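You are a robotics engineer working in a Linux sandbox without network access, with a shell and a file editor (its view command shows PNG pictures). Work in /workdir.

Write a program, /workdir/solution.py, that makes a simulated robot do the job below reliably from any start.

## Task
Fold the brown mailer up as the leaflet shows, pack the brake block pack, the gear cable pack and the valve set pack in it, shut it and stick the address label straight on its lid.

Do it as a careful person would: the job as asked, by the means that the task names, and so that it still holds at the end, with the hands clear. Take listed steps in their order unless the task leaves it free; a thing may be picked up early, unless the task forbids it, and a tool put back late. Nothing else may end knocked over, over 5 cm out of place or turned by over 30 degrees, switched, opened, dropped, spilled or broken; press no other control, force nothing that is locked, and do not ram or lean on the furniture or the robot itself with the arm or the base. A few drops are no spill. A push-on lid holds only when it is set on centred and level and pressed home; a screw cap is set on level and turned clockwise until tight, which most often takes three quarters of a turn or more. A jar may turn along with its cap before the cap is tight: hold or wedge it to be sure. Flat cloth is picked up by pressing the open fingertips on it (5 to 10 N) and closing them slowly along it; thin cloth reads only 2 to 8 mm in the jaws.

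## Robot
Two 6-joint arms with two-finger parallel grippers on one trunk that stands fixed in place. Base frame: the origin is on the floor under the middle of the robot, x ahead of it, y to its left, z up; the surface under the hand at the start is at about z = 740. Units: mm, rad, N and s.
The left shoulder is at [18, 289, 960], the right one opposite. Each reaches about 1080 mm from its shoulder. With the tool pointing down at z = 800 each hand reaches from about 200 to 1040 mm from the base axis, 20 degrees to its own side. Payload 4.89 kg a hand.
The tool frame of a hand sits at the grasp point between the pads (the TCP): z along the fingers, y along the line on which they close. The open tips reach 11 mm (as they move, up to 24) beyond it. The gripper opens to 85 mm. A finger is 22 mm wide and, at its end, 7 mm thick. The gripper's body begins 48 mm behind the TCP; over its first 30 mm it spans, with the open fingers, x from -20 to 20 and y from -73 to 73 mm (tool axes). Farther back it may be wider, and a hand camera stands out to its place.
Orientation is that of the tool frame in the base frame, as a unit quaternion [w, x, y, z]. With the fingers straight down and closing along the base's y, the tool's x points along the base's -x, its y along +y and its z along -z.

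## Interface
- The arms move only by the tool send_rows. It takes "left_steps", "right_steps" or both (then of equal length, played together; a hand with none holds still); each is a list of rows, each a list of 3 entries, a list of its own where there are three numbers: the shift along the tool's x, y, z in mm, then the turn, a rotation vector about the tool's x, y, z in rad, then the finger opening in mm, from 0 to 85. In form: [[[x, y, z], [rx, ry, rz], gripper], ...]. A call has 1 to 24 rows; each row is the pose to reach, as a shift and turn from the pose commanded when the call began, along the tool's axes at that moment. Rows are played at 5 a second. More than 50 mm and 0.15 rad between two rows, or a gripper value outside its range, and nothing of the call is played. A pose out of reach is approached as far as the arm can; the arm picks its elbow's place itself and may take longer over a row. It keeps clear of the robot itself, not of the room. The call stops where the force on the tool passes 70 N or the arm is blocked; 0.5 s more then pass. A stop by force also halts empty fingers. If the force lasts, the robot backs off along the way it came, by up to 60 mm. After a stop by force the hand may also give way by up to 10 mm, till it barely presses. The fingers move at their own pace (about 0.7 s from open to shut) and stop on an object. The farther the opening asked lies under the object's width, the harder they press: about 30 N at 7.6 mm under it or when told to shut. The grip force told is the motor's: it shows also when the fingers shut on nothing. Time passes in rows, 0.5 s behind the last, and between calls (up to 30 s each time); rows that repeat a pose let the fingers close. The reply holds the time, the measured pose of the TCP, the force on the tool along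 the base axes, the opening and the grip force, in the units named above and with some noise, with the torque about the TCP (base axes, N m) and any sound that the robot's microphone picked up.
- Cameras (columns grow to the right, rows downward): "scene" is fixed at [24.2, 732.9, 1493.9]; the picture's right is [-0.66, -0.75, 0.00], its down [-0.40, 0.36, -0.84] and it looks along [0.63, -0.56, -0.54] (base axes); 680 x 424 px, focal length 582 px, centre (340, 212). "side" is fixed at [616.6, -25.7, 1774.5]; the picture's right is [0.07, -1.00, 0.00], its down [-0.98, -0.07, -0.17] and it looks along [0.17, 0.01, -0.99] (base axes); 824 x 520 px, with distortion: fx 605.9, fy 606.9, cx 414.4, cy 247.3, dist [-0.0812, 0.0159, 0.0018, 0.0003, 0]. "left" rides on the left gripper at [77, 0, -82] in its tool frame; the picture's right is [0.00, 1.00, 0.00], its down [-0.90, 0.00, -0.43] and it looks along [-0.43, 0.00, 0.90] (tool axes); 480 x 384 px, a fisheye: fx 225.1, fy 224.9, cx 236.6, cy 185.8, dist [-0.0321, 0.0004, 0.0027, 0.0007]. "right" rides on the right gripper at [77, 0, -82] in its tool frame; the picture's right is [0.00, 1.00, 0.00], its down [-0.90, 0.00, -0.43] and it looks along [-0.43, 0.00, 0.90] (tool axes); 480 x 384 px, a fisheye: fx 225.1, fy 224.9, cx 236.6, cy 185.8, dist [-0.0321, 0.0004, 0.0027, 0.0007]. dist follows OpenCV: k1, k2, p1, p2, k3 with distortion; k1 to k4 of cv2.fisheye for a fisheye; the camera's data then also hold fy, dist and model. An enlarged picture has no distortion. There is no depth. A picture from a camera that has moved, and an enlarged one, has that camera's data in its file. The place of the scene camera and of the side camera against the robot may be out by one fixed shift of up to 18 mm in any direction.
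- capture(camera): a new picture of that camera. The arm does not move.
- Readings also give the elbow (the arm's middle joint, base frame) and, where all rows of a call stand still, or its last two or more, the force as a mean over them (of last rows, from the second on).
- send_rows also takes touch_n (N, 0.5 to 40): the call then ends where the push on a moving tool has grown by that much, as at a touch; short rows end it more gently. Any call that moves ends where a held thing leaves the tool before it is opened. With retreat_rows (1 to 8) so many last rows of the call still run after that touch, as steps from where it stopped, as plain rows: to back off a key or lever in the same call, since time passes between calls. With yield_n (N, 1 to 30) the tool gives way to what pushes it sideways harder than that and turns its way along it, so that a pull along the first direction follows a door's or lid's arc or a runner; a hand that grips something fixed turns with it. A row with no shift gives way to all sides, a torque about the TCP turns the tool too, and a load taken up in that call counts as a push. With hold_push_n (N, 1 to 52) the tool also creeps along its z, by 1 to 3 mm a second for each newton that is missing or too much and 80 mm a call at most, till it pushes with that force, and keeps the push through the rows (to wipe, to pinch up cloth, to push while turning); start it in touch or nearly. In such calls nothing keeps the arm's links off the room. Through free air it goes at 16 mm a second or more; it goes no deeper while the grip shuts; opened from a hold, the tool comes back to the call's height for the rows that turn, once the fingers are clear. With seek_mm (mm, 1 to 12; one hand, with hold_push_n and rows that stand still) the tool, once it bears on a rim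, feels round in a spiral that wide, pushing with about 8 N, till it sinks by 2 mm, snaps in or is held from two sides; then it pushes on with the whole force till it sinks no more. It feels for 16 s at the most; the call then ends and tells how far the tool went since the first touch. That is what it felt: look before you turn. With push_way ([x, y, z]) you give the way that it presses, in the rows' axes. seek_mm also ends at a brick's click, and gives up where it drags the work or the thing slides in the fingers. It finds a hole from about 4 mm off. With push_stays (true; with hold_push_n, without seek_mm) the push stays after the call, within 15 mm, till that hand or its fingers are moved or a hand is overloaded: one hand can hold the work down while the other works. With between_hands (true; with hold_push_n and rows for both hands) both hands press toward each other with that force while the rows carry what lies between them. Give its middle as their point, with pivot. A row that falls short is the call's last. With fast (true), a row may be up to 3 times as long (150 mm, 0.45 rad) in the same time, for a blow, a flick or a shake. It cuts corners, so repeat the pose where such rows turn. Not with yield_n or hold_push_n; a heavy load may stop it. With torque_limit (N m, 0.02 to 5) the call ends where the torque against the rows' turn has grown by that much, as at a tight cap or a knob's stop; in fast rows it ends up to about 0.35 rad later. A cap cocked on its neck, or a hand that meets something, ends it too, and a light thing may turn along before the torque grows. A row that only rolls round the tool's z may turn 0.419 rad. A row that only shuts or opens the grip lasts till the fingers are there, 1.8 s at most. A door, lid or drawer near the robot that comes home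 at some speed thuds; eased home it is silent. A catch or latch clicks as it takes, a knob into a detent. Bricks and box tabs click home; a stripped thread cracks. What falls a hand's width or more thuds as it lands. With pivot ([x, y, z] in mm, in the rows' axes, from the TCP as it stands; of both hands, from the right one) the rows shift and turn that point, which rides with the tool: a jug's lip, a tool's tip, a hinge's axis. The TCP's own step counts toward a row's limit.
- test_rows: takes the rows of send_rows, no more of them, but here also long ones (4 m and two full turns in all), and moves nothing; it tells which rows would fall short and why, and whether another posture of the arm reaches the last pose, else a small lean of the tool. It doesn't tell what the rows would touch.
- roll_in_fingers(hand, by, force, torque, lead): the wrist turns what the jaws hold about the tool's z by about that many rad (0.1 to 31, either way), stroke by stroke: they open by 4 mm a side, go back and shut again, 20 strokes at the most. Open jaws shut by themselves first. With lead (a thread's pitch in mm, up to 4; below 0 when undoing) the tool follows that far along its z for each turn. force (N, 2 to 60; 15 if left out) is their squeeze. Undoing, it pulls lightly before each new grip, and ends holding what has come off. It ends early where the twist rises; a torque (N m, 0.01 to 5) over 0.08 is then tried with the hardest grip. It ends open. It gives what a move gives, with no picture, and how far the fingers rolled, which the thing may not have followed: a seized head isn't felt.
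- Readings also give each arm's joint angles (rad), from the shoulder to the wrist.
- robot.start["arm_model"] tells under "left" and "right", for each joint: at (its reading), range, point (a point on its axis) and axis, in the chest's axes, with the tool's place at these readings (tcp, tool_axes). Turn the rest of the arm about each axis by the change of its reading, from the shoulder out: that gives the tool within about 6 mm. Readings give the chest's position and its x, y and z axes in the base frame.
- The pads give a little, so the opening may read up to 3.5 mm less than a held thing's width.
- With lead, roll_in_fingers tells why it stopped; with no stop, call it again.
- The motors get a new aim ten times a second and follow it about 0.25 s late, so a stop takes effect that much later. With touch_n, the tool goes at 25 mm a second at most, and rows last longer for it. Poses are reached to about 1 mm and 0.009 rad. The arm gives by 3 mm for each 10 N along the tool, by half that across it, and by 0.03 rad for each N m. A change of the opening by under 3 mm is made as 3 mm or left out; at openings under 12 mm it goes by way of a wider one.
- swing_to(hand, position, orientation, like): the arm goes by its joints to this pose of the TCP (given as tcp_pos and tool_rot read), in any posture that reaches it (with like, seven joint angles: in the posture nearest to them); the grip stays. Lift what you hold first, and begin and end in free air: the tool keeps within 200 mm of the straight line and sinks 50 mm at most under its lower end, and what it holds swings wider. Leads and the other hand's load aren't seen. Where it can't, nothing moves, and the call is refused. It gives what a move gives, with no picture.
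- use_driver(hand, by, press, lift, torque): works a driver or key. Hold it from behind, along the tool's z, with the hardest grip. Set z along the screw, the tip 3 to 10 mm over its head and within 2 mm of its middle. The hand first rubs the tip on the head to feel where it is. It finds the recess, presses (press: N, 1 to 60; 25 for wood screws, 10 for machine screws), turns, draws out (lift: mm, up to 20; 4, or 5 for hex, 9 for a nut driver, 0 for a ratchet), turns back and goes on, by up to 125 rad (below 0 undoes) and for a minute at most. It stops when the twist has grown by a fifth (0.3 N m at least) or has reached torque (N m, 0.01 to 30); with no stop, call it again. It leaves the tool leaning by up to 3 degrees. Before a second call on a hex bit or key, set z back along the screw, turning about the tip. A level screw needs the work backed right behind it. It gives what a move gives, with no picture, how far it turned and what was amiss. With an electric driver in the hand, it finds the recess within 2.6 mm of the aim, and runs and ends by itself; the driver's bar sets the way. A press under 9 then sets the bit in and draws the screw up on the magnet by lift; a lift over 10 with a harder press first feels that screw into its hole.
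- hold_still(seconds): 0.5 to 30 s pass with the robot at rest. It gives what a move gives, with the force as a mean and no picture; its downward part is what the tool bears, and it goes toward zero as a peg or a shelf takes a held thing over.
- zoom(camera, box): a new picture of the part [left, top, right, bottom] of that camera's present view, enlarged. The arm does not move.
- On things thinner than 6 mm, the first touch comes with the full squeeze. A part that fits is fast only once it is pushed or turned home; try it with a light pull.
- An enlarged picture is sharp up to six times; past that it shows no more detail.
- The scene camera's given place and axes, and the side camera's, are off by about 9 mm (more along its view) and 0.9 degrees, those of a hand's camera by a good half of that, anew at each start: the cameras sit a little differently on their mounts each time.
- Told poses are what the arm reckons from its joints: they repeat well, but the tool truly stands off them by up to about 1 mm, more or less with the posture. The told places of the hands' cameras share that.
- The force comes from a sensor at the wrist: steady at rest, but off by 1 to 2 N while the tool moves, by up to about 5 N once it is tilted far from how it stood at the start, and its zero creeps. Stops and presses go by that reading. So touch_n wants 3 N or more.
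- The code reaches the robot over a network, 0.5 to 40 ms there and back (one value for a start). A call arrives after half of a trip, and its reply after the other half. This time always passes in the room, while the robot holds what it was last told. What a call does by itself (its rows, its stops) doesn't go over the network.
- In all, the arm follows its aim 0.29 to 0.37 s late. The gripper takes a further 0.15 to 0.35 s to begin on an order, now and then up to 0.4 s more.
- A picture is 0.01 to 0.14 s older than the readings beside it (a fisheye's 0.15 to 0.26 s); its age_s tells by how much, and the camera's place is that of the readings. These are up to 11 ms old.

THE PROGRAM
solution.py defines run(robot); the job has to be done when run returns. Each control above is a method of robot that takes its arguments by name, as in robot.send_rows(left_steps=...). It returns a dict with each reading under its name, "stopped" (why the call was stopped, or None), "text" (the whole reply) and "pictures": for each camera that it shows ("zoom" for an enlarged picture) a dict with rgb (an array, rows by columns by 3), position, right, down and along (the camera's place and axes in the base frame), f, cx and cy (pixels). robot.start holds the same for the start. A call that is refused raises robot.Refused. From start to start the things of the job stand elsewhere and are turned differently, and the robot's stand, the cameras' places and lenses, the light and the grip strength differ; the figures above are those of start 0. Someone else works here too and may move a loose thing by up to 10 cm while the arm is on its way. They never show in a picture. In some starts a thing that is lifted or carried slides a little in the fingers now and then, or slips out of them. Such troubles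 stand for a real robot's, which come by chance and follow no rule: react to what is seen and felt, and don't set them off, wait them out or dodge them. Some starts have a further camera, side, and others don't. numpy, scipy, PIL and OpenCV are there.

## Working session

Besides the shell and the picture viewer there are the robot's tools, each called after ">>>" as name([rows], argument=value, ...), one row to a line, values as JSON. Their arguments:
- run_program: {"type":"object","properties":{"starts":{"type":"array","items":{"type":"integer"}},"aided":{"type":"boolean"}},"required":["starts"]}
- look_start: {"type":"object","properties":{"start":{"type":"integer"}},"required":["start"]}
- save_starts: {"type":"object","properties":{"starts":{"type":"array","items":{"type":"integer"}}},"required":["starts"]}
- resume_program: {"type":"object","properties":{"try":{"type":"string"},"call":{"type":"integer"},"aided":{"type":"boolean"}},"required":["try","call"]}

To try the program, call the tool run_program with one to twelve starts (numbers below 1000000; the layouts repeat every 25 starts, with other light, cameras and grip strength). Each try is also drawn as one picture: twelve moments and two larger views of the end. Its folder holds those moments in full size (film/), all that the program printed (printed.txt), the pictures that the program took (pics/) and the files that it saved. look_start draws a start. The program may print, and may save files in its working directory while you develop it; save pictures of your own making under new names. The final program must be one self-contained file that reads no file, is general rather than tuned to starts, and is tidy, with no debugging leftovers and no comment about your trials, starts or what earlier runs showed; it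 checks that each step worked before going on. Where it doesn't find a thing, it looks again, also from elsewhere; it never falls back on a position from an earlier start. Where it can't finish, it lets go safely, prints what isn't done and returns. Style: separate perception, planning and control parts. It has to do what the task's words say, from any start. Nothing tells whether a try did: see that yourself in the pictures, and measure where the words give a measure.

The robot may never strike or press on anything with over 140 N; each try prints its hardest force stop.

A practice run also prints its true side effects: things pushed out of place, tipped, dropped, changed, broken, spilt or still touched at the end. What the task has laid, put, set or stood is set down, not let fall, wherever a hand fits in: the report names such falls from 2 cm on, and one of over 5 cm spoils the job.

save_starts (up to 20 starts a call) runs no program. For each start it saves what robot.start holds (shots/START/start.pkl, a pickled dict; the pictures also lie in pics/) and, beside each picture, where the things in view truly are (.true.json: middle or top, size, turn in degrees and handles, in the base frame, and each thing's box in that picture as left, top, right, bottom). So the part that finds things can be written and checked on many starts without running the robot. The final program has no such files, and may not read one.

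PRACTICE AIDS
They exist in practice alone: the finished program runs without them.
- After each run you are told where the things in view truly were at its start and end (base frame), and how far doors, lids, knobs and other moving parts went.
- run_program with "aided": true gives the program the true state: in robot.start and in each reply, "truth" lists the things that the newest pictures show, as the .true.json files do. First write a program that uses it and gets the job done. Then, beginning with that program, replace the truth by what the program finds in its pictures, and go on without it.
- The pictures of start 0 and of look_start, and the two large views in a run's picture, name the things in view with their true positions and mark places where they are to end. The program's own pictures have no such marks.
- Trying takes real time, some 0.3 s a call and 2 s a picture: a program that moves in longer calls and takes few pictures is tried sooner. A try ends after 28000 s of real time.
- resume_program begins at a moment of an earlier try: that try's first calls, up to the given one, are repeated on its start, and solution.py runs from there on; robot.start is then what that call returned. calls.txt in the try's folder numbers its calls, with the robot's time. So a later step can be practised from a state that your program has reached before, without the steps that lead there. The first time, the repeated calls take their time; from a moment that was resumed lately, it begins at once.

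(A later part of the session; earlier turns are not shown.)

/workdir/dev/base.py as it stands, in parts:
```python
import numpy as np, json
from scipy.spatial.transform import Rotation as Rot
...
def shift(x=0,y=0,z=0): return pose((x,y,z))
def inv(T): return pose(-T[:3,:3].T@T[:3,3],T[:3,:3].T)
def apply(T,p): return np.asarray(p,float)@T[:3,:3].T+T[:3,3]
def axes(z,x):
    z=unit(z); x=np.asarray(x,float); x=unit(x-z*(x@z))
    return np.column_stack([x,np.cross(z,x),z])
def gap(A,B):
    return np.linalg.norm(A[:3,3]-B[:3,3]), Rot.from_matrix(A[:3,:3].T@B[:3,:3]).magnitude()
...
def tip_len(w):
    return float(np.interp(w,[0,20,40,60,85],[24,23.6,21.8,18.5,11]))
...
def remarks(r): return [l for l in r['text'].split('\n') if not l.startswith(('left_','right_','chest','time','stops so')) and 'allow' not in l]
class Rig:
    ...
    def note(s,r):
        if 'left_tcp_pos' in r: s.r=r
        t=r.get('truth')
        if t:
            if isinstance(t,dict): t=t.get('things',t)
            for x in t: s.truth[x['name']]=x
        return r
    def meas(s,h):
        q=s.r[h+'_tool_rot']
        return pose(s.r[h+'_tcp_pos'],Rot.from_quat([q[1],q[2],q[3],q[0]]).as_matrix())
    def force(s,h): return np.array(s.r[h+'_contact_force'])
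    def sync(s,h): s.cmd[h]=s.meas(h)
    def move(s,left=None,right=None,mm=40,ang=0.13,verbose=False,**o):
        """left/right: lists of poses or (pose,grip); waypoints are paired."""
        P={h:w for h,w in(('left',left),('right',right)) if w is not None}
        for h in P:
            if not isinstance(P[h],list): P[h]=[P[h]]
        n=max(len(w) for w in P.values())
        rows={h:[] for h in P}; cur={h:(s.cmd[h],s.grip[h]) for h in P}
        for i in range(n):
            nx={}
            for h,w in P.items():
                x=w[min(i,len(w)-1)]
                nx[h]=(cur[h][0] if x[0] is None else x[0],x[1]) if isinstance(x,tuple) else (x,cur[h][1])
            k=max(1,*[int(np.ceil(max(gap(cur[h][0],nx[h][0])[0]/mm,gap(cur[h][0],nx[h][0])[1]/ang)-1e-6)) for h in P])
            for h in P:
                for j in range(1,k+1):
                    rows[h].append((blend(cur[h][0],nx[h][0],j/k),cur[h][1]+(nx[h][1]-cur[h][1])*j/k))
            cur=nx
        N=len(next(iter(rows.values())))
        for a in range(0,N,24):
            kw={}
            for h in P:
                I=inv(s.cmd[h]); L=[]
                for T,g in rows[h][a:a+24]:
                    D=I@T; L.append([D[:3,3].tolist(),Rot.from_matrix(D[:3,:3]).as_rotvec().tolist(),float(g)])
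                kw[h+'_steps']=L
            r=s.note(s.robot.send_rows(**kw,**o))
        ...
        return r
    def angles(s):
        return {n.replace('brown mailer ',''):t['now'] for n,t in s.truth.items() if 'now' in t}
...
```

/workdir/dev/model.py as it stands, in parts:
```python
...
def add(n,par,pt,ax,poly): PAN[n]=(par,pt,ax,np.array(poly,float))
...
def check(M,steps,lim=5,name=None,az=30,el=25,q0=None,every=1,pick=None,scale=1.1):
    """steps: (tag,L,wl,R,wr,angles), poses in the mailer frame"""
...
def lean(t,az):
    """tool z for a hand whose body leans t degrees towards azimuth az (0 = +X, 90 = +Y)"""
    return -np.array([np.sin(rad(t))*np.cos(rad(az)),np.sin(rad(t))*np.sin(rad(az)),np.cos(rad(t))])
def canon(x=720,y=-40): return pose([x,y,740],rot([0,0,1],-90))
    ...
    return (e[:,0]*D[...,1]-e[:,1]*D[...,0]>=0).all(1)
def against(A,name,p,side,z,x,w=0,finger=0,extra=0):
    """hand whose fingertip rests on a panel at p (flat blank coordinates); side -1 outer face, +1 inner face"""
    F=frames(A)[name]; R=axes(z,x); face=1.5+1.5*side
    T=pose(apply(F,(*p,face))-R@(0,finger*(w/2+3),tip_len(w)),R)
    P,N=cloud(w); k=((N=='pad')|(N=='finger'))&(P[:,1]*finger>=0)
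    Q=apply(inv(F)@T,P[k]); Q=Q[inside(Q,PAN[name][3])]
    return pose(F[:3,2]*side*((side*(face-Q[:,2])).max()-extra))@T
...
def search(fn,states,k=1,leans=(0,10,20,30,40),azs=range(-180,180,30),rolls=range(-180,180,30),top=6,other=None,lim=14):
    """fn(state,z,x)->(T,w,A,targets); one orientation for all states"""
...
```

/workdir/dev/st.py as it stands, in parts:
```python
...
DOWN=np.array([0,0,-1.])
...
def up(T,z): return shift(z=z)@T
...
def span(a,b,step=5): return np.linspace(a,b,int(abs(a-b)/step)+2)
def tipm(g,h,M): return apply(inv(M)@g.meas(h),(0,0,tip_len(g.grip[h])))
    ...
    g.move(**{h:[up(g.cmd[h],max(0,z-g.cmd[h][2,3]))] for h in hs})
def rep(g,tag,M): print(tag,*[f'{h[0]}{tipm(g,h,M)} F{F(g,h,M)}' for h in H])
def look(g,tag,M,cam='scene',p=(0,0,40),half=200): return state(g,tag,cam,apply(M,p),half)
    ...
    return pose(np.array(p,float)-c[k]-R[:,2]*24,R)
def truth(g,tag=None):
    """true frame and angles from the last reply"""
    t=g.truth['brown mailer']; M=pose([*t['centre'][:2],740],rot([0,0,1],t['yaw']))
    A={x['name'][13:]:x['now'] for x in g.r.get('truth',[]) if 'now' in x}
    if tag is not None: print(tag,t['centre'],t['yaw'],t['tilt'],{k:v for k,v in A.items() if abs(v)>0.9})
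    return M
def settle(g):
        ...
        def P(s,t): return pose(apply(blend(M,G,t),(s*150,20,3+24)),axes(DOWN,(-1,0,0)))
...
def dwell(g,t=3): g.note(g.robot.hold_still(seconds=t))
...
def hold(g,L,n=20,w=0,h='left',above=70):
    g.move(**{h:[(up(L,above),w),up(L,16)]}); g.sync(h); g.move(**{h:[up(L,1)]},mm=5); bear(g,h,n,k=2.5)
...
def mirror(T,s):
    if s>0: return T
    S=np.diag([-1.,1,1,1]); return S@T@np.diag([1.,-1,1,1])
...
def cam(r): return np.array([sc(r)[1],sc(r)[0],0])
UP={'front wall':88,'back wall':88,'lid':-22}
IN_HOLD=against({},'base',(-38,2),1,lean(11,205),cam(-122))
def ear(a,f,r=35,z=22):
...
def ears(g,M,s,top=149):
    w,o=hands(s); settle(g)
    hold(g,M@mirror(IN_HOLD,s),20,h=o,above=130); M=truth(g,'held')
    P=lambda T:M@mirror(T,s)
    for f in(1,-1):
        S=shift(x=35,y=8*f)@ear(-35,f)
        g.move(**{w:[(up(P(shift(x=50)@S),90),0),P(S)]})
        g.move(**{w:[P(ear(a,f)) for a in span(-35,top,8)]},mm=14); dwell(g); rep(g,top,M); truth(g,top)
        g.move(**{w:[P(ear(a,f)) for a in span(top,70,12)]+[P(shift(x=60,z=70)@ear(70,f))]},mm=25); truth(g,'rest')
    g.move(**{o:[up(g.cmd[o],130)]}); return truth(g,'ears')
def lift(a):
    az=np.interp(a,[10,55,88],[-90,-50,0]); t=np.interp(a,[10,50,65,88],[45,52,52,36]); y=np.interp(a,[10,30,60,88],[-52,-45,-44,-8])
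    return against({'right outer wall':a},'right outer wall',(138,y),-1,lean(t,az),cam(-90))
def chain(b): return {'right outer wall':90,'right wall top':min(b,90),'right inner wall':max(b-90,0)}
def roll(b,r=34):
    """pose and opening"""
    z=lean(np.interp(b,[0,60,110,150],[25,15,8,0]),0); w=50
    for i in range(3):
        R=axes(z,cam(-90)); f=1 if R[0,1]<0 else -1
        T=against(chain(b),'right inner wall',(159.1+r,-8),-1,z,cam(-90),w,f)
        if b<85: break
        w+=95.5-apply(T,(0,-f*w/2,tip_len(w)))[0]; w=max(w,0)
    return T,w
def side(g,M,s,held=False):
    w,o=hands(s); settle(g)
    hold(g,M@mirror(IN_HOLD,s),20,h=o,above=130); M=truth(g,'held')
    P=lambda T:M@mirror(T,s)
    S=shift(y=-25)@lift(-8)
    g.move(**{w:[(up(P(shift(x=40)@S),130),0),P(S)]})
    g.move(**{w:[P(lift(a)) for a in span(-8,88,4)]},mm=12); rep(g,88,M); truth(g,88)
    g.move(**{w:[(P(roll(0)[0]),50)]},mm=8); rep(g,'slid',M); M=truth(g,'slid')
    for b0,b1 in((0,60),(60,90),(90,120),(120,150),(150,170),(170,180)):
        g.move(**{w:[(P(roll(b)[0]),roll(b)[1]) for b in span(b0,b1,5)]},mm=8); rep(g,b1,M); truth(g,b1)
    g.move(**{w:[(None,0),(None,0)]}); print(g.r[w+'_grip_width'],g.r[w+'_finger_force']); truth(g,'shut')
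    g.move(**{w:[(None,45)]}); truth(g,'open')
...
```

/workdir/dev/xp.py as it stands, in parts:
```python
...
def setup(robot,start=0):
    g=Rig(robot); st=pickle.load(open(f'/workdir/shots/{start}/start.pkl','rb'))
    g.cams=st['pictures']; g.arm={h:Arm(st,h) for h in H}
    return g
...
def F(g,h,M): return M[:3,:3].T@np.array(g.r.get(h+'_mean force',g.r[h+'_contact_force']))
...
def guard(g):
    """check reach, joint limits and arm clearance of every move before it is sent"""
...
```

>>> resume_program(try="030_start0", call=92, aided=true)

```text
start 0: the program ran to its end; ended at 295 s after 18 calls; force stops 0; side effects: order box is still touched; picture: runs/031_start0/film.png
truly, at the start (base frame, mm): brown mailer middle [746.0, -34.0, 741.0], turned -92.0 degrees; brake block pack middle [907.0, -231.0, 749.0], turned -174.0 degrees; brown mailer inside top [750.0, -35.0, 743.0], turned -92.0 degrees; gear cable pack middle [697.0, -347.0, 748.0], turned 96.0 degrees; valve set pack middle [807.0, -354.0, 748.0], turned -116.0 degrees; address label middle [879.0, 333.0, 800.0], turned -57.0 degrees; brown mailer left front ear middle [668.0, 82.0, 741.0], turned to -0.0 degrees (shut 90.0, open 0.0); brown mailer front wall middle [663.0, -32.0, 741.0], turned to 0.0 degrees (shut 90.0, open 0.0); brown mailer left outer wall middle [750.0, 89.0, 741.0], turned to -0.0 degrees (shut 90.0, open 0.0); brown mailer left wall top middle [751.0, 121.0, 741.0], turned to 0.0 degrees (shut 90.0, open 0.0); brown mailer left inner wall middle [752.0, 154.0, 741.0], turned to 0.0 degrees (shut 90.0, open 0.0); brown mailer left back ear middle [832.0, 77.0, 741.0], turned to 0.0 degrees (shut 90.0, open 0.0); brown mailer right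 front ear middle [660.0, -145.0, 741.0], turned to -0.0 degrees (shut 90.0, open 0.0); brown mailer back wall middle [830.0, -37.0, 741.0], turned to -0.0 degrees (shut 90.0, open 0.0); brown mailer right outer wall middle [742.0, -157.0, 741.0], turned to -0.0 degrees (shut 90.0, open 0.0); brown mailer right inner wall middle [740.0, -222.0, 741.0], turned to 0.0 degrees (shut 90.0, open 0.0)
truly, at the end (base frame, mm): brown mailer middle [652.0, -3.0, 741.0], turned -71.0 degrees; brown mailer inside top [656.0, -1.0, 743.0], turned -71.0 degrees; gear cable pack middle [697.0, -347.0, 748.0], turned 96.0 degrees; valve set pack middle [807.0, -354.0, 748.0], turned -116.0 degrees; address label middle [879.0, 333.0, 800.0], turned -57.0 degrees; brown mailer right front ear middle [651.0, -101.0, 772.0], turned to 82.8 degrees (shut 90.0, open 0.0); brown mailer right outer wall middle [689.0, -111.0, 762.0], turned to 42.8 degrees (shut 90.0, open 0.0); brown mailer right back ear middle [716.0, -80.0, 773.0], turned to 81.0 degrees (shut 90.0, open 0.0); brown mailer right wall top middle [697.0, -134.0, 784.0], turned to 0.3 degrees (shut 90.0, open 0.0); brown mailer left front ear middle [591.0, 75.0, 772.0], turned to 82.2 degrees (shut 90.0, open 0.0); brown mailer front wall middle [598.0, -21.0, 771.0], turned to 85.1 degrees (shut 90.0, open 0.0); brown mailer left back ear middle [656.0, 98.0, 773.0], turned to 80.3 degrees (shut 90.0, open 0.0); brown mailer right inner wall middle [704.0, -157.0, 806.0], turned to -0.0 degrees (shut 90.0, open 0.0); brown mailer back wall middle [708.0, 17.0, 771.0], turned to 79.7 degrees (shut 90.0, open 0.0); brown mailer left outer wall middle [612.0, 114.0, 742.0], turned to 0.2 degrees (shut 90.0, open 0.0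); brown mailer right lid wing middle [772.0, -71.0, 845.0], turned to 0.6 degrees (shut 90.0, open 0.0)
truly, parts that move: brown mailer left front ear turns from 90 (shut) to 0 (open) degrees: -0 at the start, -24.4 to 144.4 on the way, 82.2 at the end; brown mailer front wall turns from 90 (shut) to 0 (open) degrees: 0 at the start, 0 to 88.1 on the way, 85.1 at the end; brown mailer left outer wall turns from 90 (shut) to 0 (open) degrees: -0 at the start, -0 to 0.2 on the way, 0.2 at the end; brown mailer left wall top turns from 90 (shut) to 0 (open) degrees: 0 at the start, -0.6 to 0 on the way, -0.5 at the end; brown mailer left inner wall turns from 90 (shut) to 0 (open) degrees: 0 at the start, 0 to 0.6 on the way, 0.5 at the end; brown mailer left back ear turns from 90 (shut) to 0 (open) degrees: 0 at the start, -29.3 to 140.9 on the way, 80.3 at the end; brown mailer right front ear turns from 90 (shut) to 0 (open) degrees: -0 at the start, -24.4 to 145 on the way, 82.8 at the end; brown mailer back wall turns from 90 (shut) to 0 (open) degrees: -0 at the start, -0 to 89.9 on the way, 79.7 at the end
 0.4 -1. ]
88 [653.0, -2.0, 741.0] -71.0 0 {'right front ear': 89.6, 'left front ear': 82.2, 'front wall': 80.4, 'left back ear': 80.3, 'back wall': 79.7, 'right outer wall': 90.0, 'right back ear': 89.6}
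slid l[-38.9   5.2   4.1] F[-3.2  3.5 16.8] r[125.1  -8.2  88.4] F[0.1 1.5 1.2]
slid [653.0, -2.0, 741.0] -71.0 0 {'left front ear': 82.2, 'front wall': 80.9, 'left back ear': 80.3, 'back wall': 79.7, 'right front ear': 82.8, 'right outer wall': 42.8, 'lid': -20.7}
60 l[-34.3  -5.1   4.1] F[-1.6  3.8 17.2] r[86.7 -8.  75.7] F[0.7 0.7 0.7]
60 [653.0, -2.0, 741.0] -71.0 0 {'left front ear': 82.2, 'front wall': 80.9, 'right front ear': 82.8, 'left back ear': 80.3, 'back wall': 79.7, 'right back ear': 81.0, 'right outer wall': 42.8}
90 l[-34.3  -5.2   4.1] F[-1.4  3.4 17.1] r[76.5 -8.  58.1] F[0.4 0.7 0. ]
90 [653.0, -2.0, 741.0] -71.0 0 {'right front ear': 82.8, 'left front ear': 82.2, 'right back ear': 81.0, 'front wall': 80.9, 'right outer wall': 42.8, 'left back ear': 80.3, 'back wall': 79.7}
120 l[-34.5  -5.5   4. ] F[-1.6  2.8 17.1] r[77.6 -8.  43.4] F[0.3 0.6 0.3]
120 [652.0, -2.0, 741.0] -71.0 0 {'right front ear': 84.8, 'right back ear': 81.0, 'right outer wall': 42.8, 'left front ear': 82.2, 'front wall': 85.4, 'left back ear': 80.3, 'back wall': 79.7}
150 l[-34.4  -5.5   4. ] F[-1.8  2.1 17.3] r[82.8 -7.9 32.4] F[-0.3  0.7  0.3]
150 [652.0, -2.0, 741.0] -71.0 0 {'right front ear': 84.5, 'right outer wall': 42.8, 'right back ear': 81.0, 'left front ear': 82.2, 'front wall': 85.4, 'left back ear': 80.3, 'back wall': 79.7}
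170 l[-34.4  -5.6   4. ] F[-1.6  2.2 17.5] r[87.9 -7.7 26.7] F[0.1 0.7 0.4]
170 [652.0, -2.0, 741.0] -71.0 0 {'right front ear': 85.4, 'right outer wall': 42.8, 'right back ear': 81.0, 'left front ear': 82.2, 'front wall': 85.3, 'left back ear': 80.3, 'back wall': 79.7}
180 l[-34.4  -5.6   4. ] F[-1.4  1.8 17.5] r[90.9 -7.7 26.1] F[-0.4  0.6 -0.2]
180 [652.0, -2.0, 741.0] -71.0 0 {'right front ear': 84.9, 'right outer wall': 42.8, 'right back ear': 81.0, 'left front ear': 82.2, 'front wall': 85.2, 'left back ear': 80.3, 'back wall': 79.7}
3.2 24.5
shut [652.0, -3.0, 741.0] -71.0 0 {'right front ear': 89.7, 'right outer wall': 42.8, 'right back ear': 81.0, 'left front ear': 82.2, 'front wall': 85.0, 'left back ear': 80.3, 'back wall': 79.7}
open [652.0, -3.0, 741.0] -71.0 0 {'right front ear': 82.8, 'right outer wall': 42.8, 'right back ear': 81.0, 'left front ear': 82.2, 'front wall': 85.1, 'left back ear': 80.3, 'back wall': 79.7}
```

```bash
cd /workdir/dev; python3 - <<'E'
s=open('model.py').read()
s=s.replace("w=0,finger=0,extra=0):","w=0,finger=0,extra=0,off=(0,0,0)):").replace("R@(0,finger*(w/2+3),tip_len(w)),R)","R@np.add((0,finger*(w/2+3),tip_len(w)),off),R)")
open('model.py','w').write(s)
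s=open('st.py').read()
i=s.index("def lift(a):"); j=s.index("def chain(b)")
s=s[:i]+'''def lift(a):
    az=np.interp(a,[15,55,88],[-90,-45,0]); t=np.interp(a,[10,50,65,88],[60,58,55,38]); y=np.interp(a,[50,88],[-55.5,-16])
    return against({'right outer wall':a},'right outer wall',(140,y),-1,lean(t,az),cam(-90),off=(-11,0,-12))
'''+s[j:]
s=s.replace("hold(g,M@mirror(IN_HOLD,s),20,h=o,above=130); M=truth(g,'held')\n    P=lambda T:M@mirror(T,s)\n    S=shift(y=-25)","hold(g,M@mirror(IN_HOLD,s),24,h=o,above=130); M=truth(g,'held')\n    P=lambda T:M@mirror(T,s)\n    S=shift(y=-25)")
s=s.replace("    g.move(**{w:[P(lift(a)) for a in span(-8,88,4)]},mm=12); rep(g,88,M); truth(g,88)\n","    for a0,a1 in((-8,20),(20,50),(50,88)): g.move(**{w:[P(lift(a)) for a in span(a0,a1,4)]},mm=12); rep(g,a1,M); truth(g,a1)\n")
s=s.replace("{k:v for k,v in A.items() if abs(v)>0.9})\n    return M","' '.join(f'{SHORT(k)}={v:.0f}' for k,v in sorted(A.items()) if abs(v)>1.5))\n    return M")
s=s.replace("def truth(g,tag=None):","SHORT=lambda n:''.join(w[0] for w in n.split()) if ' ' in n else n\ndef truth(g,tag=None):")
s=s.replace("def rep(g,tag,M): print(tag,*[f'{h[0]}{tipm(g,h,M)} F{F(g,h,M)}' for h in H])","def rep(g,tag,M): print(*[f'{h[0]}F{np.round(F(g,h,M)).astype(int).tolist()}'.replace(' ','') for h in H],end=' ')")
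open('st.py','w').write(s)
E
cat > t2.py <<'E'
from st import *
from model import *
A1={'front wall':82,'back wall':82,'lid':-22,'left front ear':90,'left back ear':90,'right front ear':90,'right back ear':90}
S=[]
for a in (-8,10,25,40,55,70,88): S.append((a,IN_HOLD,0,lift(a),0,{**A1,'right outer wall':a})); print(a,apply(lift(a),(-11,0,24)))
check(canon(620,-10),S)
E
python3 t2.py | sed 's/L m[^|]*|//'
```

```text
-8 [139.3 -45.1 -13. ]
10 [139.7 -45.1   1.3]
25 [136.4 -45.4   9.1]
40 [131.6 -46.5  16.4]
55 [125.1 -43.2  24.7]
70 [116.3 -30.8  32.1]
88 [101.8 -16.   38.1]
-8  R m0.44(j4) w1.93 {pad/right outer wall: 0.0, finger/right outer wall: 2.6, finger/right wall top: 4.6, cam/table: -46.0, knuckle/table: -16.5, palm/table: -3.9} | gap 122
10  R m0.46(j4) w1.93 {pad/right outer wall: 0.0, finger/right outer wall: 2.3, cam/table: -31.6, knuckle/table: -2.1} | gap 116
25  R m0.40(j4) w1.67 {pad/right outer wall: 0.8, finger/right outer wall: 0.0, cam/table: -22.3, knuckle/table: 1.6} | gap 119
40  R m0.41(j4) w1.27 {pad/right outer wall: 3.1, finger/right outer wall: 0.0, cam/table: 1.0, knuckle/table: 5.0} | gap 133
55  R m0.49(j3) w0.93 {pad/right outer wall: 2.4, finger/right outer wall: 0.0} | gap 131
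70  R m0.58(j3) w0.75 {pad/right outer wall: 0.0, finger/right outer wall: 0.0, knuckle/right inner wall: -0.7} | gap 119
88  R m0.85(j3) w0.91 {pad/right front ear: 4.8, pad/right outer wall: -0.0, finger/right outer wall: 0.6, finger/right wall top: 4.5} | gap 96
```

```bash
cd /workdir; cat > solution.py <<'E'
import sys,os,time
sys.path.insert(0,'/workdir/dev')
from st import *
def run(robot):
    g=guard(setup(robot)); M=model.canon(632,-10)
    look(g,'look',M,'side',p=(90,0,30),half=70)
    side(g,M,1)
E
```

```text
(no output)
```

>>> resume_program(try="031_start0", call=93, aided=true)

```text
start 0: the program ran to its end; ended at 299 s after 18 calls; force stops 0; side effects: order box is still touched; order box front is still touched; picture: runs/032_start0/film.png
truly, at the start (base frame, mm): brown mailer middle [746.0, -34.0, 741.0], turned -92.0 degrees; brake block pack middle [907.0, -231.0, 749.0], turned -174.0 degrees; brown mailer inside top [750.0, -35.0, 743.0], turned -92.0 degrees; gear cable pack middle [697.0, -347.0, 748.0], turned 96.0 degrees; valve set pack middle [807.0, -354.0, 748.0], turned -116.0 degrees; address label middle [879.0, 333.0, 800.0], turned -57.0 degrees; brown mailer left front ear middle [668.0, 82.0, 741.0], turned to -0.0 degrees (shut 90.0, open 0.0); brown mailer front wall middle [663.0, -32.0, 741.0], turned to 0.0 degrees (shut 90.0, open 0.0); brown mailer left outer wall middle [750.0, 89.0, 741.0], turned to -0.0 degrees (shut 90.0, open 0.0); brown mailer left wall top middle [751.0, 121.0, 741.0], turned to 0.0 degrees (shut 90.0, open 0.0); brown mailer left inner wall middle [752.0, 154.0, 741.0], turned to 0.0 degrees (shut 90.0, open 0.0); brown mailer left back ear middle [832.0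, 77.0, 741.0], turned to 0.0 degrees (shut 90.0, open 0.0); brown mailer right front ear middle [660.0, -145.0, 741.0], turned to -0.0 degrees (shut 90.0, open 0.0); brown mailer back wall middle [830.0, -37.0, 741.0], turned to -0.0 degrees (shut 90.0, open 0.0); brown mailer right outer wall middle [742.0, -157.0, 741.0], turned to -0.0 degrees (shut 90.0, open 0.0); brown mailer right inner wall middle [740.0, -222.0, 741.0], turned to 0.0 degrees (shut 90.0, open 0.0)
truly, at the end (base frame, mm): brown mailer middle [673.0, 16.0, 741.0], turned -46.0 degrees; brake block pack middle [907.0, -231.0, 749.0], turned -174.0 degrees; brown mailer inside top [676.0, 19.0, 743.0], turned -46.0 degrees; gear cable pack middle [697.0, -347.0, 748.0], turned 96.0 degrees; valve set pack middle [807.0, -354.0, 748.0], turned -116.0 degrees; address label middle [879.0, 333.0, 800.0], turned -57.0 degrees; brown mailer right front ear middle [714.0, -71.0, 770.0], turned to 86.2 degrees (shut 90.0, open 0.0); brown mailer front wall middle [634.0, -21.0, 771.0], turned to 90.0 degrees (shut 90.0, open 0.0); brown mailer left front ear middle [586.0, 62.0, 770.0], turned to 82.1 degrees (shut 90.0, open 0.0); brown mailer left back ear middle [634.0, 109.0, 773.0], turned to 80.1 degrees (shut 90.0, open 0.0); brown mailer back wall middle [716.0, 57.0, 771.0], turned to 80.3 degrees (shut 90.0, open 0.0); brown mailer left outer wall middle [588.0, 105.0, 742.0], turned to 0.3 degrees (shut 90.0, open 0.0); brown mailer right outer wall middle [751.0, -66.0, 764.0], turned to 48.2 degrees (shut 90.0, open 0.0); brown mailer right wall top middle [764.0, -79.0, 789.0], turned to 48.3 degrees (shut 90.0, open 0.0); brown mailer right inner wall middle [761.0, -76.0, 821.0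], turned to 3.2 degrees (shut 90.0, open 0.0); brown mailer right back ear middle [763.0, -27.0, 773.0], turned to 81.0 degrees (shut 90.0, open 0.0)
truly, parts that move: brown mailer left front ear turns from 90 (shut) to 0 (open) degrees: -0 at the start, -0 to 82.4 on the way, 82.1 at the end; brown mailer front wall turns from 90 (shut) to 0 (open) degrees: 0 at the start, 0 to 91.8 on the way, 90 at the end; brown mailer left outer wall turns from 90 (shut) to 0 (open) degrees: -0 at the start, -0 to 0.8 on the way, 0.3 at the end; brown mailer left wall top turns from 90 (shut) to 0 (open) degrees: 0 at the start, -0.6 to 0 on the way, -0.5 at the end; brown mailer left inner wall turns from 90 (shut) to 0 (open) degrees: 0 at the start, 0 to 0.5 on the way, 0.5 at the end; brown mailer left back ear turns from 90 (shut) to 0 (open) degrees: 0 at the start, 0 to 80.5 on the way, 80.1 at the end; brown mailer right front ear turns from 90 (shut) to 0 (open) degrees: -0 at the start, -0 to 92.3 on the way, 86.2 at the end; brown mailer back wall turns from 90 (shut) to 0 (open) degrees: -0 at the start, -0 to 80.4 on the way, 80.3 at the end
look [([632.0, -10.0, 741.0], -90.0, 0)] {'right lid wing': 0.6, 'right front ear': 82.8, 'left front ear': 82.4, 'left wall top': -0.6, 'right back ear': 81.0, 'left back ear': 80.5}
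bear left [-6.0, 2.8, 23.3] 2
held [632.0, -10.0, 741.0] -90.0 0 bw=80 fw=80 lbe=80 lfe=82 lid=-21 rbe=81 rfe=83
lF[-2,-4,23] rF[1,1,-2] 20 [633.0, -10.0, 741.0] -90.0 0 bw=80 fw=80 lbe=80 lfe=82 rfe=83 row=17
lF[-2,-4,23] rF[2,2,-1] 50 [633.0, -10.0, 741.0] -90.0 0 bw=80 fw=80 lbe=80 lfe=82 rfe=83 row=43
lF[-2,6,21] rF[5,-3,-2] 88 [647.0, -6.0, 741.0] -79.0 0 bw=80 fw=80 lbe=80 lfe=82 rbe=90 rfe=90 row=90
lF[-1,6,21] rF[2,-3,-2] slid [651.0, -5.0, 741.0] -74.0 0 bw=80 fw=81 lbe=80 lfe=82 rfe=89 riw=2 row=88 rwt=3
lF[-1,7,20] rF[3,-7,3] 60 [669.0, 8.0, 741.0] -53.0 0 bw=80 fw=81 lbe=80 lfe=82 rbe=88 rfe=88 riw=13 row=82 rwt=42
lF[-2,6,21] rF[11,-3,5] 90 [669.0, 9.0, 741.0] -52.0 0 bw=80 fw=84 lbe=80 lfe=82 rbe=85 rfe=92 riw=12 row=73 rwt=71
lF[-3,6,21] rF[1,-5,5] 120 [669.0, 10.0, 741.0] -52.0 0 bw=80 fw=89 lbe=80 lfe=82 rbe=86 rfe=88 riw=14 row=71 rwt=87
   STOP: stopped in row 8 (right hand): the held thing left the tool; the commanded pose is now the measured one
lF[-1,0,2] rF[1,0,1] 150 [670.0, 11.0, 741.0] -51.0 0 bw=80 fw=92 lbe=80 lfe=82 rbe=84 rfe=89 riw=10 row=66 rwt=88
lF[-1,0,1] rF[0,1,0] 170 [672.0, 15.0, 741.0] -47.0 0 bw=80 fw=87 lbe=80 lfe=82 rbe=81 rfe=84 riw=3 row=49 rwt=48
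lF[-1,-1,1] rF[0,1,0] 180 [672.0, 15.0, 741.0] -47.0 0 bw=80 fw=87 lbe=80 lfe=82 rbe=81 rfe=84 riw=3 row=49 rwt=48
0.0 23.9
shut [672.0, 15.0, 741.0] -47.0 0 bw=80 fw=87 lbe=80 lfe=82 rbe=81 rfe=84 riw=3 row=49 rwt=48
open [673.0, 16.0, 741.0] -46.0 0 bw=80 fw=90 lbe=80 lfe=82 rbe=81 rfe=86 riw=3 row=48 rwt=48
```

```bash
cd /workdir/dev; python3 - <<'E'
s=open('base.py').read()
i=s.index("        N=len(next(iter(rows.values())))"); j=s.index("    def angles(s):")
s=s[:i]+'''        N=len(next(iter(rows.values()))); a=0; want=dict(s.cmd); lost=0
        while a<N:
            kw={}
            for h in rows:
                I=inv(s.cmd[h]); L=[]
                for T,g in rows[h][a:a+24]:
                    D=I@T; L.append([D[:3,3].tolist(),Rot.from_matrix(D[:3,:3]).as_rotvec().tolist(),float(g)])
                kw[h+'_steps']=L
            r=s.note(s.robot.send_rows(**kw,**o))
            if verbose: print(r['text'])
            elif not r['stopped'] and remarks(r): print('   ',remarks(r))
            if r['stopped']:
                if 'as much as was asked' not in r['stopped']: print('   STOP:',r['stopped'][:70])
                for h in H: s.sync(h)
                if 'limit' in r['stopped'] or 'block' in r['stopped']: raise SystemExit
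                m=re.search(r'in row (\\d+)',r['stopped']); a+=int(m.group(1))-1 if m else 0
                for h in rows: s.grip[h]=rows[h][min(a,N-1)][1]
                if 'left the tool' in r['stopped'] and not carrying and lost<6:
                    lost+=1
                    for h in H: rows.setdefault(h,[(want[h],s.grip[h])]*N)
                    continue
                return r
            for h in rows:
                s.cmd[h],s.grip[h]=rows[h][a:a+24][-1]
            a+=24
            for h in rows:
                d,an=gap(s.cmd[h],s.meas(h))
                if (d>6 or an>0.05) and np.linalg.norm(s.force(h))<5 or 'out of reach' in r['text'] or 'clear' in r['text']:
                    print('   off',h,round(d,1),round(an,3),remarks(r))
                    if d>15 or an>0.15: raise SystemExit
        return r
'''+s[j:]
s=s.replace("import numpy as np, json","import numpy as np, json, re").replace("ang=0.13,verbose=False,","ang=0.13,verbose=False,carrying=False,")
open('base.py','w').write(s)
s=open('st.py').read()
i=s.index("def lift(a):"); j=s.index("def chain(b)")
s=s[:i]+'''def lift(a):
    az=np.interp(a,[15,65],[-90,-60])
    return against({'right outer wall':a},'right outer wall',(142,-55.5),-1,lean(58,az),cam(-90),off=(-11,0,-12))
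def heave(a):
    w=np.interp(a,[55,85],[0,50]); z=lean(np.interp(a,[35,90],[58,25]),0)
    return against({'right outer wall':a},'right inner wall',(np.interp(a,[15,50],[208,193]),0),-1,z,cam(-90),w,INNER),w
INNER=1 if axes(DOWN,cam(-90))[0,1]<0 else -1
'''+s[j:]
s=s.replace("(159.1+r,-8)","(159.1+r,0)").replace("against({},'base',(-38,2)","against({},'base',(-38,0)")
i=s.index("    for a0,a1 in((-8,20)"); j=s.index("    for b0,b1 in")
s=s[:i]+'''    g.move(**{w:[P(lift(a)) for a in span(-8,66,4)]},mm=12); dwell(g,2); rep(g,0,M); truth(g,66)
    g.move(**{w:[P(lift(a)) for a in span(66,16,6)]+[P(shift(y=-35)@lift(16))]},mm=20); M=truth(g,'rest')
    S=shift(x=30)@heave(15)[0]
    g.move(**{w:[P(shift(y=-110,z=25)@S),P(S)]})
    g.move(**{w:[(P(heave(a)[0]),heave(a)[1]) for a in span(15,90,4)]},mm=12); rep(g,0,M); M=truth(g,'up')
'''+s[j:]
open('st.py','w').write(s)
E
cat > t2.py <<'E'
from st import *
from model import *
A1={'front wall':82,'back wall':82,'lid':-22,'left front ear':90,'left back ear':90,'right front ear':90,'right back ear':90}
S=[]
for a in (25,45,66): S.append((a,IN_HOLD,0,lift(a),0,{**A1,'right outer wall':a}))
for a in (15,25,40,55,70,90): S.append((a,IN_HOLD,0,*heave(a),{**A1,'right outer wall':a}))
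check(canon(620,-10),S)
E
python3 t2.py | sed 's/L m[^|]*|//'
```

```text
25  R m0.47(j4) w1.79 {finger/right outer wall: 0.2, pad/right outer wall: 0.0, cam/table: -18.3} | gap 113
45  R m0.43(j4) w1.51 {finger/right outer wall: 0.0, pad/right outer wall: 3.4, cam/table: -2.8} | gap 121
66  R m0.48(j4) w1.25 {finger/right outer wall: 0.0, pad/right outer wall: 1.2} | gap 120
15  R m0.90(j3) w0.62 {finger/right inner wall: 0.0} | gap 214
25  R m0.89(j3) w0.61 {finger/right inner wall: 0.0} | gap 200
40  R m0.88(j3) w0.65 {finger/right inner wall: -0.0, pad/right inner wall: 4.9} | gap 175
55  R m0.89(j3) w0.78 {finger/right inner wall: 0.0, pad/right inner wall: 3.6} | gap 150
70  R m0.92(j3) w0.93 {finger/right inner wall: 0.0, pad/right inner wall: 2.2} | gap 125
90  R m0.98(j3) w1.14 {finger/right inner wall: 0.0, pad/right inner wall: 0.9} | gap 90
```

>>> resume_program(try="031_start0", call=93, aided=true)

```text
start 0: the program ran to its end; ended at 307 s after 19 calls; force stops 0; side effects: order box is still touched; order box right inner is still touched; picture: runs/033_start0/film.png
truly, at the start (base frame, mm): brown mailer middle [746.0, -34.0, 741.0], turned -92.0 degrees; brake block pack middle [907.0, -231.0, 749.0], turned -174.0 degrees; brown mailer inside top [750.0, -35.0, 743.0], turned -92.0 degrees; gear cable pack middle [697.0, -347.0, 748.0], turned 96.0 degrees; valve set pack middle [807.0, -354.0, 748.0], turned -116.0 degrees; address label middle [879.0, 333.0, 800.0], turned -57.0 degrees; brown mailer left front ear middle [668.0, 82.0, 741.0], turned to -0.0 degrees (shut 90.0, open 0.0); brown mailer front wall middle [663.0, -32.0, 741.0], turned to 0.0 degrees (shut 90.0, open 0.0); brown mailer left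 outer wall middle [750.0, 89.0, 741.0], turned to -0.0 degrees (shut 90.0, open 0.0); brown mailer left wall top middle [751.0, 121.0, 741.0], turned to 0.0 degrees (shut 90.0, open 0.0); brown mailer left inner wall middle [752.0, 154.0, 741.0], turned to 0.0 degrees (shut 90.0, open 0.0); brown mailer left back ear middle [832.0, 77.0, 741.0], turned to 0.0 degrees (shut 90.0, open 0.0); brown mailer right front ear middle [660.0, -145.0, 741.0], turned to -0.0 degrees (shut 90.0, open 0.0); brown mailer back wall middle [830.0, -37.0, 741.0], turned to -0.0 degrees (shut 90.0, open 0.0); brown mailer right outer wall middle [742.0, -157.0, 741.0], turned to -0.0 degrees (shut 90.0, open 0.0); brown mailer right inner wall middle [740.0, -222.0, 741.0], turned to 0.0 degrees (shut 90.0, open 0.0)
truly, at the end (base frame, mm): brown mailer middle [634.0, -10.0, 741.0], turned -90.0 degrees; brake block pack middle [907.0, -231.0, 749.0], turned -174.0 degrees; brown mailer inside top [638.0, -10.0, 743.0], turned -90.0 degrees; gear cable pack middle [697.0, -347.0, 748.0], turned 96.0 degrees; valve set pack middle [807.0, -354.0, 748.0], turned -116.0 degrees; address label middle [879.0, 333.0, 800.0], turned -57.0 degrees; brown mailer right wall top middle [634.0, -103.0, 802.0], turned to 64.6 degrees (shut 90.0, open 0.0); brown mailer right inner wall middle [634.0, -84.0, 779.0], turned to 85.2 degrees (shut 90.0, open 0.0); brown mailer right outer wall middle [634.0, -105.0, 771.0], turned to 87.8 degrees (shut 90.0, open 0.0); brown mailer right front ear middle [600.0, -101.0, 773.0], turned to 89.0 degrees (shut 90.0, open 0.0); brown mailer right back ear middle [668.0, -100.0, 773.0], turned to 89.0 degrees (shut 90.0, open 0.0); brown mailer left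 front ear middle [598.0, 83.0, 773.0], turned to 82.4 degrees (shut 90.0, open 0.0); brown mailer left back ear middle [668.0, 84.0, 773.0], turned to 80.4 degrees (shut 90.0, open 0.0); brown mailer front wall middle [576.0, -11.0, 770.0], turned to 82.1 degrees (shut 90.0, open 0.0); brown mailer back wall middle [692.0, -10.0, 771.0], turned to 82.1 degrees (shut 90.0, open 0.0); brown mailer left outer wall middle [633.0, 113.0, 742.0], turned to 0.1 degrees (shut 90.0, open 0.0)
truly, parts that move: brown mailer left front ear turns from 90 (shut) to 0 (open) degrees: -0 at the start, -0 to 82.4 on the way, 82.4 at the end; brown mailer front wall turns from 90 (shut) to 0 (open) degrees: 0 at the start, 0 to 82.1 on the way, 82.1 at the end; brown mailer left outer wall turns from 90 (shut) to 0 (open) degrees: -0 at the start, -0 to 0.1 on the way, 0.1 at the end; brown mailer left wall top turns from 90 (shut) to 0 (open) degrees: 0 at the start, -0.6 to 0 on the way, -0.6 at the end; brown mailer left inner wall turns from 90 (shut) to 0 (open) degrees: 0 at the start, 0 to 0.5 on the way, 0.5 at the end; brown mailer left back ear turns from 90 (shut) to 0 (open) degrees: 0 at the start, 0 to 80.5 on the way, 80.4 at the end; brown mailer right front ear turns from 90 (shut) to 0 (open) degrees: -0 at the start, -0 to 96.5 on the way, 89 at the end; brown mailer back wall turns from 90 (shut) to 0 (open) degrees: -0 at the start, -0 to 82.1 on the way, 82.1 at the end
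look [([632.0, -10.0, 741.0], -90.0, 0)] {'right lid wing': 0.6, 'right front ear': 82.8, 'left front ear': 82.4, 'left wall top': -0.6, 'right back ear': 81.0, 'left back ear': 80.5}
bear left [-6.0, 2.8, 23.2] 2
held [632.0, -10.0, 741.0] -90.0 0 bw=80 fw=80 lbe=80 lfe=82 lid=-21 rbe=81 rfe=83
lF[-2,-3,23] rF[3,1,0] 66 [633.0, -10.0, 741.0] -90.0 0 bw=80 fw=80 lbe=80 lfe=82 rbe=82 rfe=83 row=61
rest [633.0, -10.0, 741.0] -90.0 0 bw=80 fw=80 lbe=80 lfe=82 rfe=83 row=30
lF[-1,-3,23] rF[1,1,1] up [633.0, -10.0, 741.0] -90.0 0 bw=80 fw=80 lbe=80 lfe=82 rbe=89 rfe=89 riw=4 row=87 rwt=5
lF[-1,-3,23] rF[2,1,2] 60 [633.0, -10.0, 741.0] -90.0 0 bw=80 fw=80 lbe=80 lfe=82 rbe=96 rfe=96 riw=13 row=91 rwt=47
lF[-1,-3,22] rF[0,2,4] 90 [633.0, -10.0, 741.0] -90.0 0 bw=81 fw=81 lbe=80 lfe=82 rbe=95 rfe=95 riw=16 row=90 rwt=76
lF[-1,-3,22] rF[1,2,4] 120 [633.0, -10.0, 741.0] -90.0 0 bw=81 fw=81 lbe=80 lfe=82 rbe=95 rfe=95 riw=41 row=90 rwt=79
lF[-1,-2,22] rF[1,1,4] 150 [633.0, -10.0, 741.0] -90.0 0 bw=82 fw=82 lbe=80 lfe=82 rbe=95 rfe=95 riw=69 row=91 rwt=78
lF[-2,-2,22] rF[1,1,3] 170 [634.0, -10.0, 741.0] -90.0 0 bw=82 fw=82 lbe=80 lfe=82 rbe=92 rfe=92 riw=90 row=90 rwt=78
lF[-1,-2,23] rF[-2,1,5] 180 [634.0, -10.0, 741.0] -90.0 0 bw=82 fw=82 lbe=80 lfe=82 rbe=89 rfe=89 riw=98 row=89 rwt=74
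9.2 29.8
shut [634.0, -10.0, 741.0] -90.0 0 bw=82 fw=82 lbe=80 lfe=82 rbe=90 rfe=90 riw=111 row=90 rwt=69
open [634.0, -10.0, 741.0] -90.0 0 bw=82 fw=82 lbe=80 lfe=82 rbe=89 rfe=89 riw=85 row=88 rwt=65
```

View /workdir/runs/033_start0/film.png

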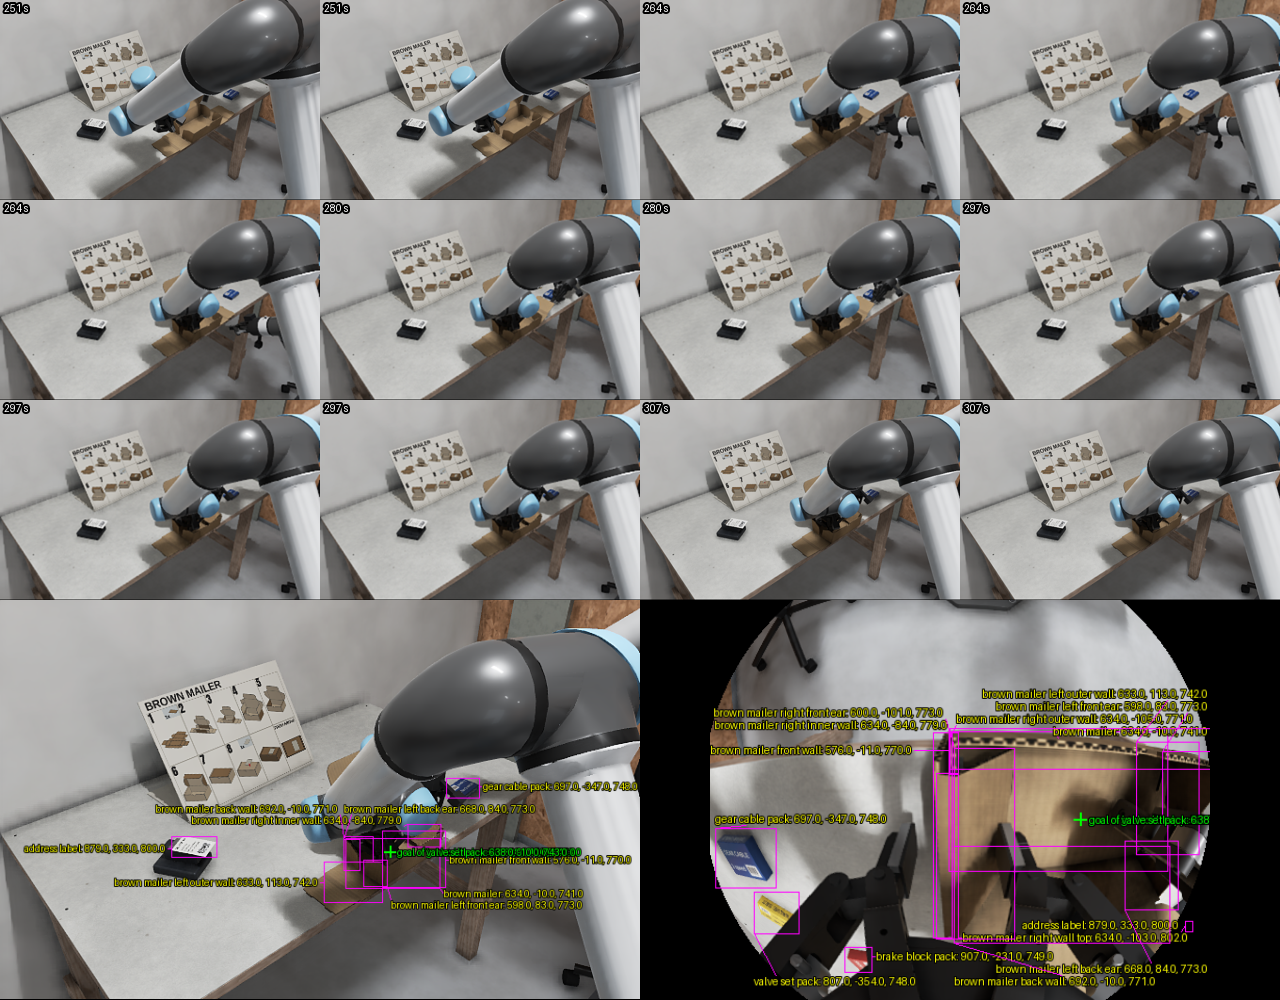

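```bash
cd /workdir; cat > solution.py <<'E'
import sys,os,time
sys.path.insert(0,'/workdir/dev')
from st import *
def run(robot):
    g=guard(setup(robot)); M=model.canon(634,-10); g.grip['right']=0
    look(g,'look',M,'side',p=(90,0,30),half=70)
    for i in range(6):
        g.move(right=[up(g.cmd['right'],-2)]); rep(g,0,M); truth(g,i)
    g.move(right=[(None,25)]); truth(g,'open')
    g.move(right=[(None,45)]); truth(g,'open')
    print(g.r['text'])
E
```

```text
(no output)
```

>>> resume_program(try="033_start0", call=111, aided=true)

```text
start 0: the program ran to its end; ended at 315 s after 9 calls; force stops 0; side effects: order box is still touched; order box right inner is still touched; picture: runs/034_start0/film.png
truly, at the start (base frame, mm): brown mailer middle [746.0, -34.0, 741.0], turned -92.0 degrees; brake block pack middle [907.0, -231.0, 749.0], turned -174.0 degrees; brown mailer inside top [750.0, -35.0, 743.0], turned -92.0 degrees; gear cable pack middle [697.0, -347.0, 748.0], turned 96.0 degrees; valve set pack middle [807.0, -354.0, 748.0], turned -116.0 degrees; address label middle [879.0, 333.0, 800.0], turned -57.0 degrees; brown mailer left front ear middle [668.0, 82.0, 741.0], turned to -0.0 degrees (shut 90.0, open 0.0); brown mailer front wall middle [663.0, -32.0, 741.0], turned to 0.0 degrees (shut 90.0, open 0.0); brown mailer left outer wall middle [750.0, 89.0, 741.0], turned to -0.0 degrees (shut 90.0, open 0.0); brown mailer left wall top middle [751.0, 121.0, 741.0], turned to 0.0 degrees (shut 90.0, open 0.0); brown mailer left inner wall middle [752.0, 154.0, 741.0], turned to 0.0 degrees (shut 90.0, open 0.0); brown mailer left back ear middle [832.0, 77.0, 741.0], turned to 0.0 degrees (shut 90.0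, open 0.0); brown mailer right front ear middle [660.0, -145.0, 741.0], turned to -0.0 degrees (shut 90.0, open 0.0); brown mailer back wall middle [830.0, -37.0, 741.0], turned to -0.0 degrees (shut 90.0, open 0.0); brown mailer right outer wall middle [742.0, -157.0, 741.0], turned to -0.0 degrees (shut 90.0, open 0.0); brown mailer right inner wall middle [740.0, -222.0, 741.0], turned to 0.0 degrees (shut 90.0, open 0.0)
truly, at the end (base frame, mm): brown mailer middle [634.0, -10.0, 741.0], turned -90.0 degrees; brake block pack middle [907.0, -231.0, 749.0], turned -174.0 degrees; brown mailer inside top [638.0, -10.0, 743.0], turned -90.0 degrees; gear cable pack middle [697.0, -347.0, 748.0], turned 96.0 degrees; valve set pack middle [807.0, -354.0, 748.0], turned -116.0 degrees; address label middle [879.0, 333.0, 800.0], turned -57.0 degrees; brown mailer right wall top middle [634.0, -103.0, 802.0], turned to 62.0 degrees (shut 90.0, open 0.0); brown mailer right inner wall middle [634.0, -85.0, 779.0], turned to 88.1 degrees (shut 90.0, open 0.0); brown mailer right outer wall middle [634.0, -105.0, 771.0], turned to 87.8 degrees (shut 90.0, open 0.0); brown mailer right front ear middle [600.0, -101.0, 773.0], turned to 89.0 degrees (shut 90.0, open 0.0); brown mailer right back ear middle [669.0, -100.0, 773.0], turned to 89.0 degrees (shut 90.0, open 0.0); brown mailer left front ear middle [598.0, 83.0, 773.0], turned to 82.4 degrees (shut 90.0, open 0.0); brown mailer left back ear middle [668.0, 84.0, 773.0], turned to 80.4 degrees (shut 90.0, open 0.0); brown mailer front wall middle [576.0, -11.0, 770.0], turned to 82.1 degrees (shut 90.0, open 0.0); brown mailer back wall middle [692.0, -10.0, 771.0], turned to 82.1 degrees (shut 90.0, open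 0.0); brown mailer left outer wall middle [633.0, 113.0, 742.0], turned to 0.1 degrees (shut 90.0, open 0.0)
truly, parts that move: brown mailer left front ear turns from 90 (shut) to 0 (open) degrees: -0 at the start, -0 to 82.4 on the way, 82.4 at the end; brown mailer front wall turns from 90 (shut) to 0 (open) degrees: 0 at the start, 0 to 82.1 on the way, 82.1 at the end; brown mailer left outer wall turns from 90 (shut) to 0 (open) degrees: -0 at the start, -0 to 0.1 on the way, 0.1 at the end; brown mailer left wall top turns from 90 (shut) to 0 (open) degrees: 0 at the start, -0.6 to 0 on the way, -0.6 at the end; brown mailer left inner wall turns from 90 (shut) to 0 (open) degrees: 0 at the start, 0 to 0.5 on the way, 0.5 at the end; brown mailer left back ear turns from 90 (shut) to 0 (open) degrees: 0 at the start, 0 to 80.5 on the way, 80.4 at the end; brown mailer right front ear turns from 90 (shut) to 0 (open) degrees: -0 at the start, -0 to 96.5 on the way, 89 at the end; brown mailer back wall turns from 90 (shut) to 0 (open) degrees: -0 at the start, -0 to 82.1 on the way, 82.1 at the end
look [([634.0, -10.0, 741.0], -90.0, 0)] {'right wall top': 68.9, 'right inner wall': 111.1, 'right outer wall': 90.0, 'right front ear': 89.6, 'right back ear': 89.6, 'left front ear': 82.4, 'left back ear': 80.4, 'front wall': 82.1, 'back wall': 82.1}
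lF[-1,-2,22] rF[2,-3,10] 0 [634.0, -10.0, 741.0] -90.0 0 bw=82 fw=82 lbe=80 lfe=82 rbe=90 rfe=90 riw=111 row=90 rwt=69
lF[-1,-1,22] rF[3,-5,16] 1 [634.0, -10.0, 741.0] -90.0 0 bw=82 fw=82 lbe=80 lfe=82 rbe=90 rfe=90 riw=111 row=90 rwt=69
lF[-1,-1,21] rF[2,-3,20] 2 [634.0, -10.0, 741.0] -90.0 0 bw=82 fw=82 lbe=80 lfe=82 rbe=90 rfe=90 riw=111 row=90 rwt=69
lF[-1,-1,21] rF[3,-6,23] 3 [634.0, -10.0, 741.0] -90.0 0 bw=82 fw=82 lbe=80 lfe=82 rbe=90 rfe=90 riw=111 row=90 rwt=69
lF[0,0,21] rF[2,-5,28] 4 [634.0, -10.0, 741.0] -90.0 0 bw=82 fw=82 lbe=80 lfe=82 rbe=90 rfe=90 riw=111 row=90 rwt=69
lF[-1,0,21] rF[3,-7,32] 5 [634.0, -10.0, 741.0] -90.0 0 bw=82 fw=82 lbe=80 lfe=82 rbe=90 rfe=90 riw=110 row=90 rwt=70
   off right 12.4 0.003 []
open [634.0, -10.0, 741.0] -90.0 0 bw=82 fw=82 lbe=80 lfe=82 rbe=89 rfe=89 riw=98 row=89 rwt=67
   off right 11.9 0.003 []
open [634.0, -10.0, 741.0] -90.0 0 bw=82 fw=82 lbe=80 lfe=82 rbe=89 rfe=89 riw=88 row=88 rwt=62
time_s: 315.1
left_tcp_pos: [631.9, 31.7, 767.4]
left_tool_rot: [0.063, 0.273, 0.957, -0.072]
left_contact_force: [-1.8, 1.0, 22.2]
left_mean force: [-1.88, 0.97, 22.29]
left_ft_torque: [0.05, 0.12, -0.01]
left_grip_width: 0.0
left_finger_force: 19.7
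left_joint angles: [0.353, 0.71, 0.0, 1.698, 2.545, 1.436, -0.192]
left_elbow: [316.9, 318.2, 1282.0]
right_tcp_pos: [633.8, -101.1, 791.3]
right_tool_rot: [0.003, -0.002, 1.0, -0.001]
right_contact_force: [1.0, 0.3, 0.4]
right_mean force: [0.74, 0.75, 0.62]
right_ft_torque: [0.03, 0.13, 0.03]
right_grip_width: 45.6
right_finger_force: 0.1
right_joint angles: [0.302, 0.644, 0.0, 1.677, 2.327, 1.574, 0.298]
right_elbow: [301.0, -336.9, 1300.0]
right joints allow a turn about the tool's z of: [2.618, -3.316]
chest position: [-0.4, 0.0, 960.0]
chest axes: [[1.0, 0.0, 0.0005], [0.0, 1.0, 0.0], [-0.0005, 0.0, 1.0]]
```

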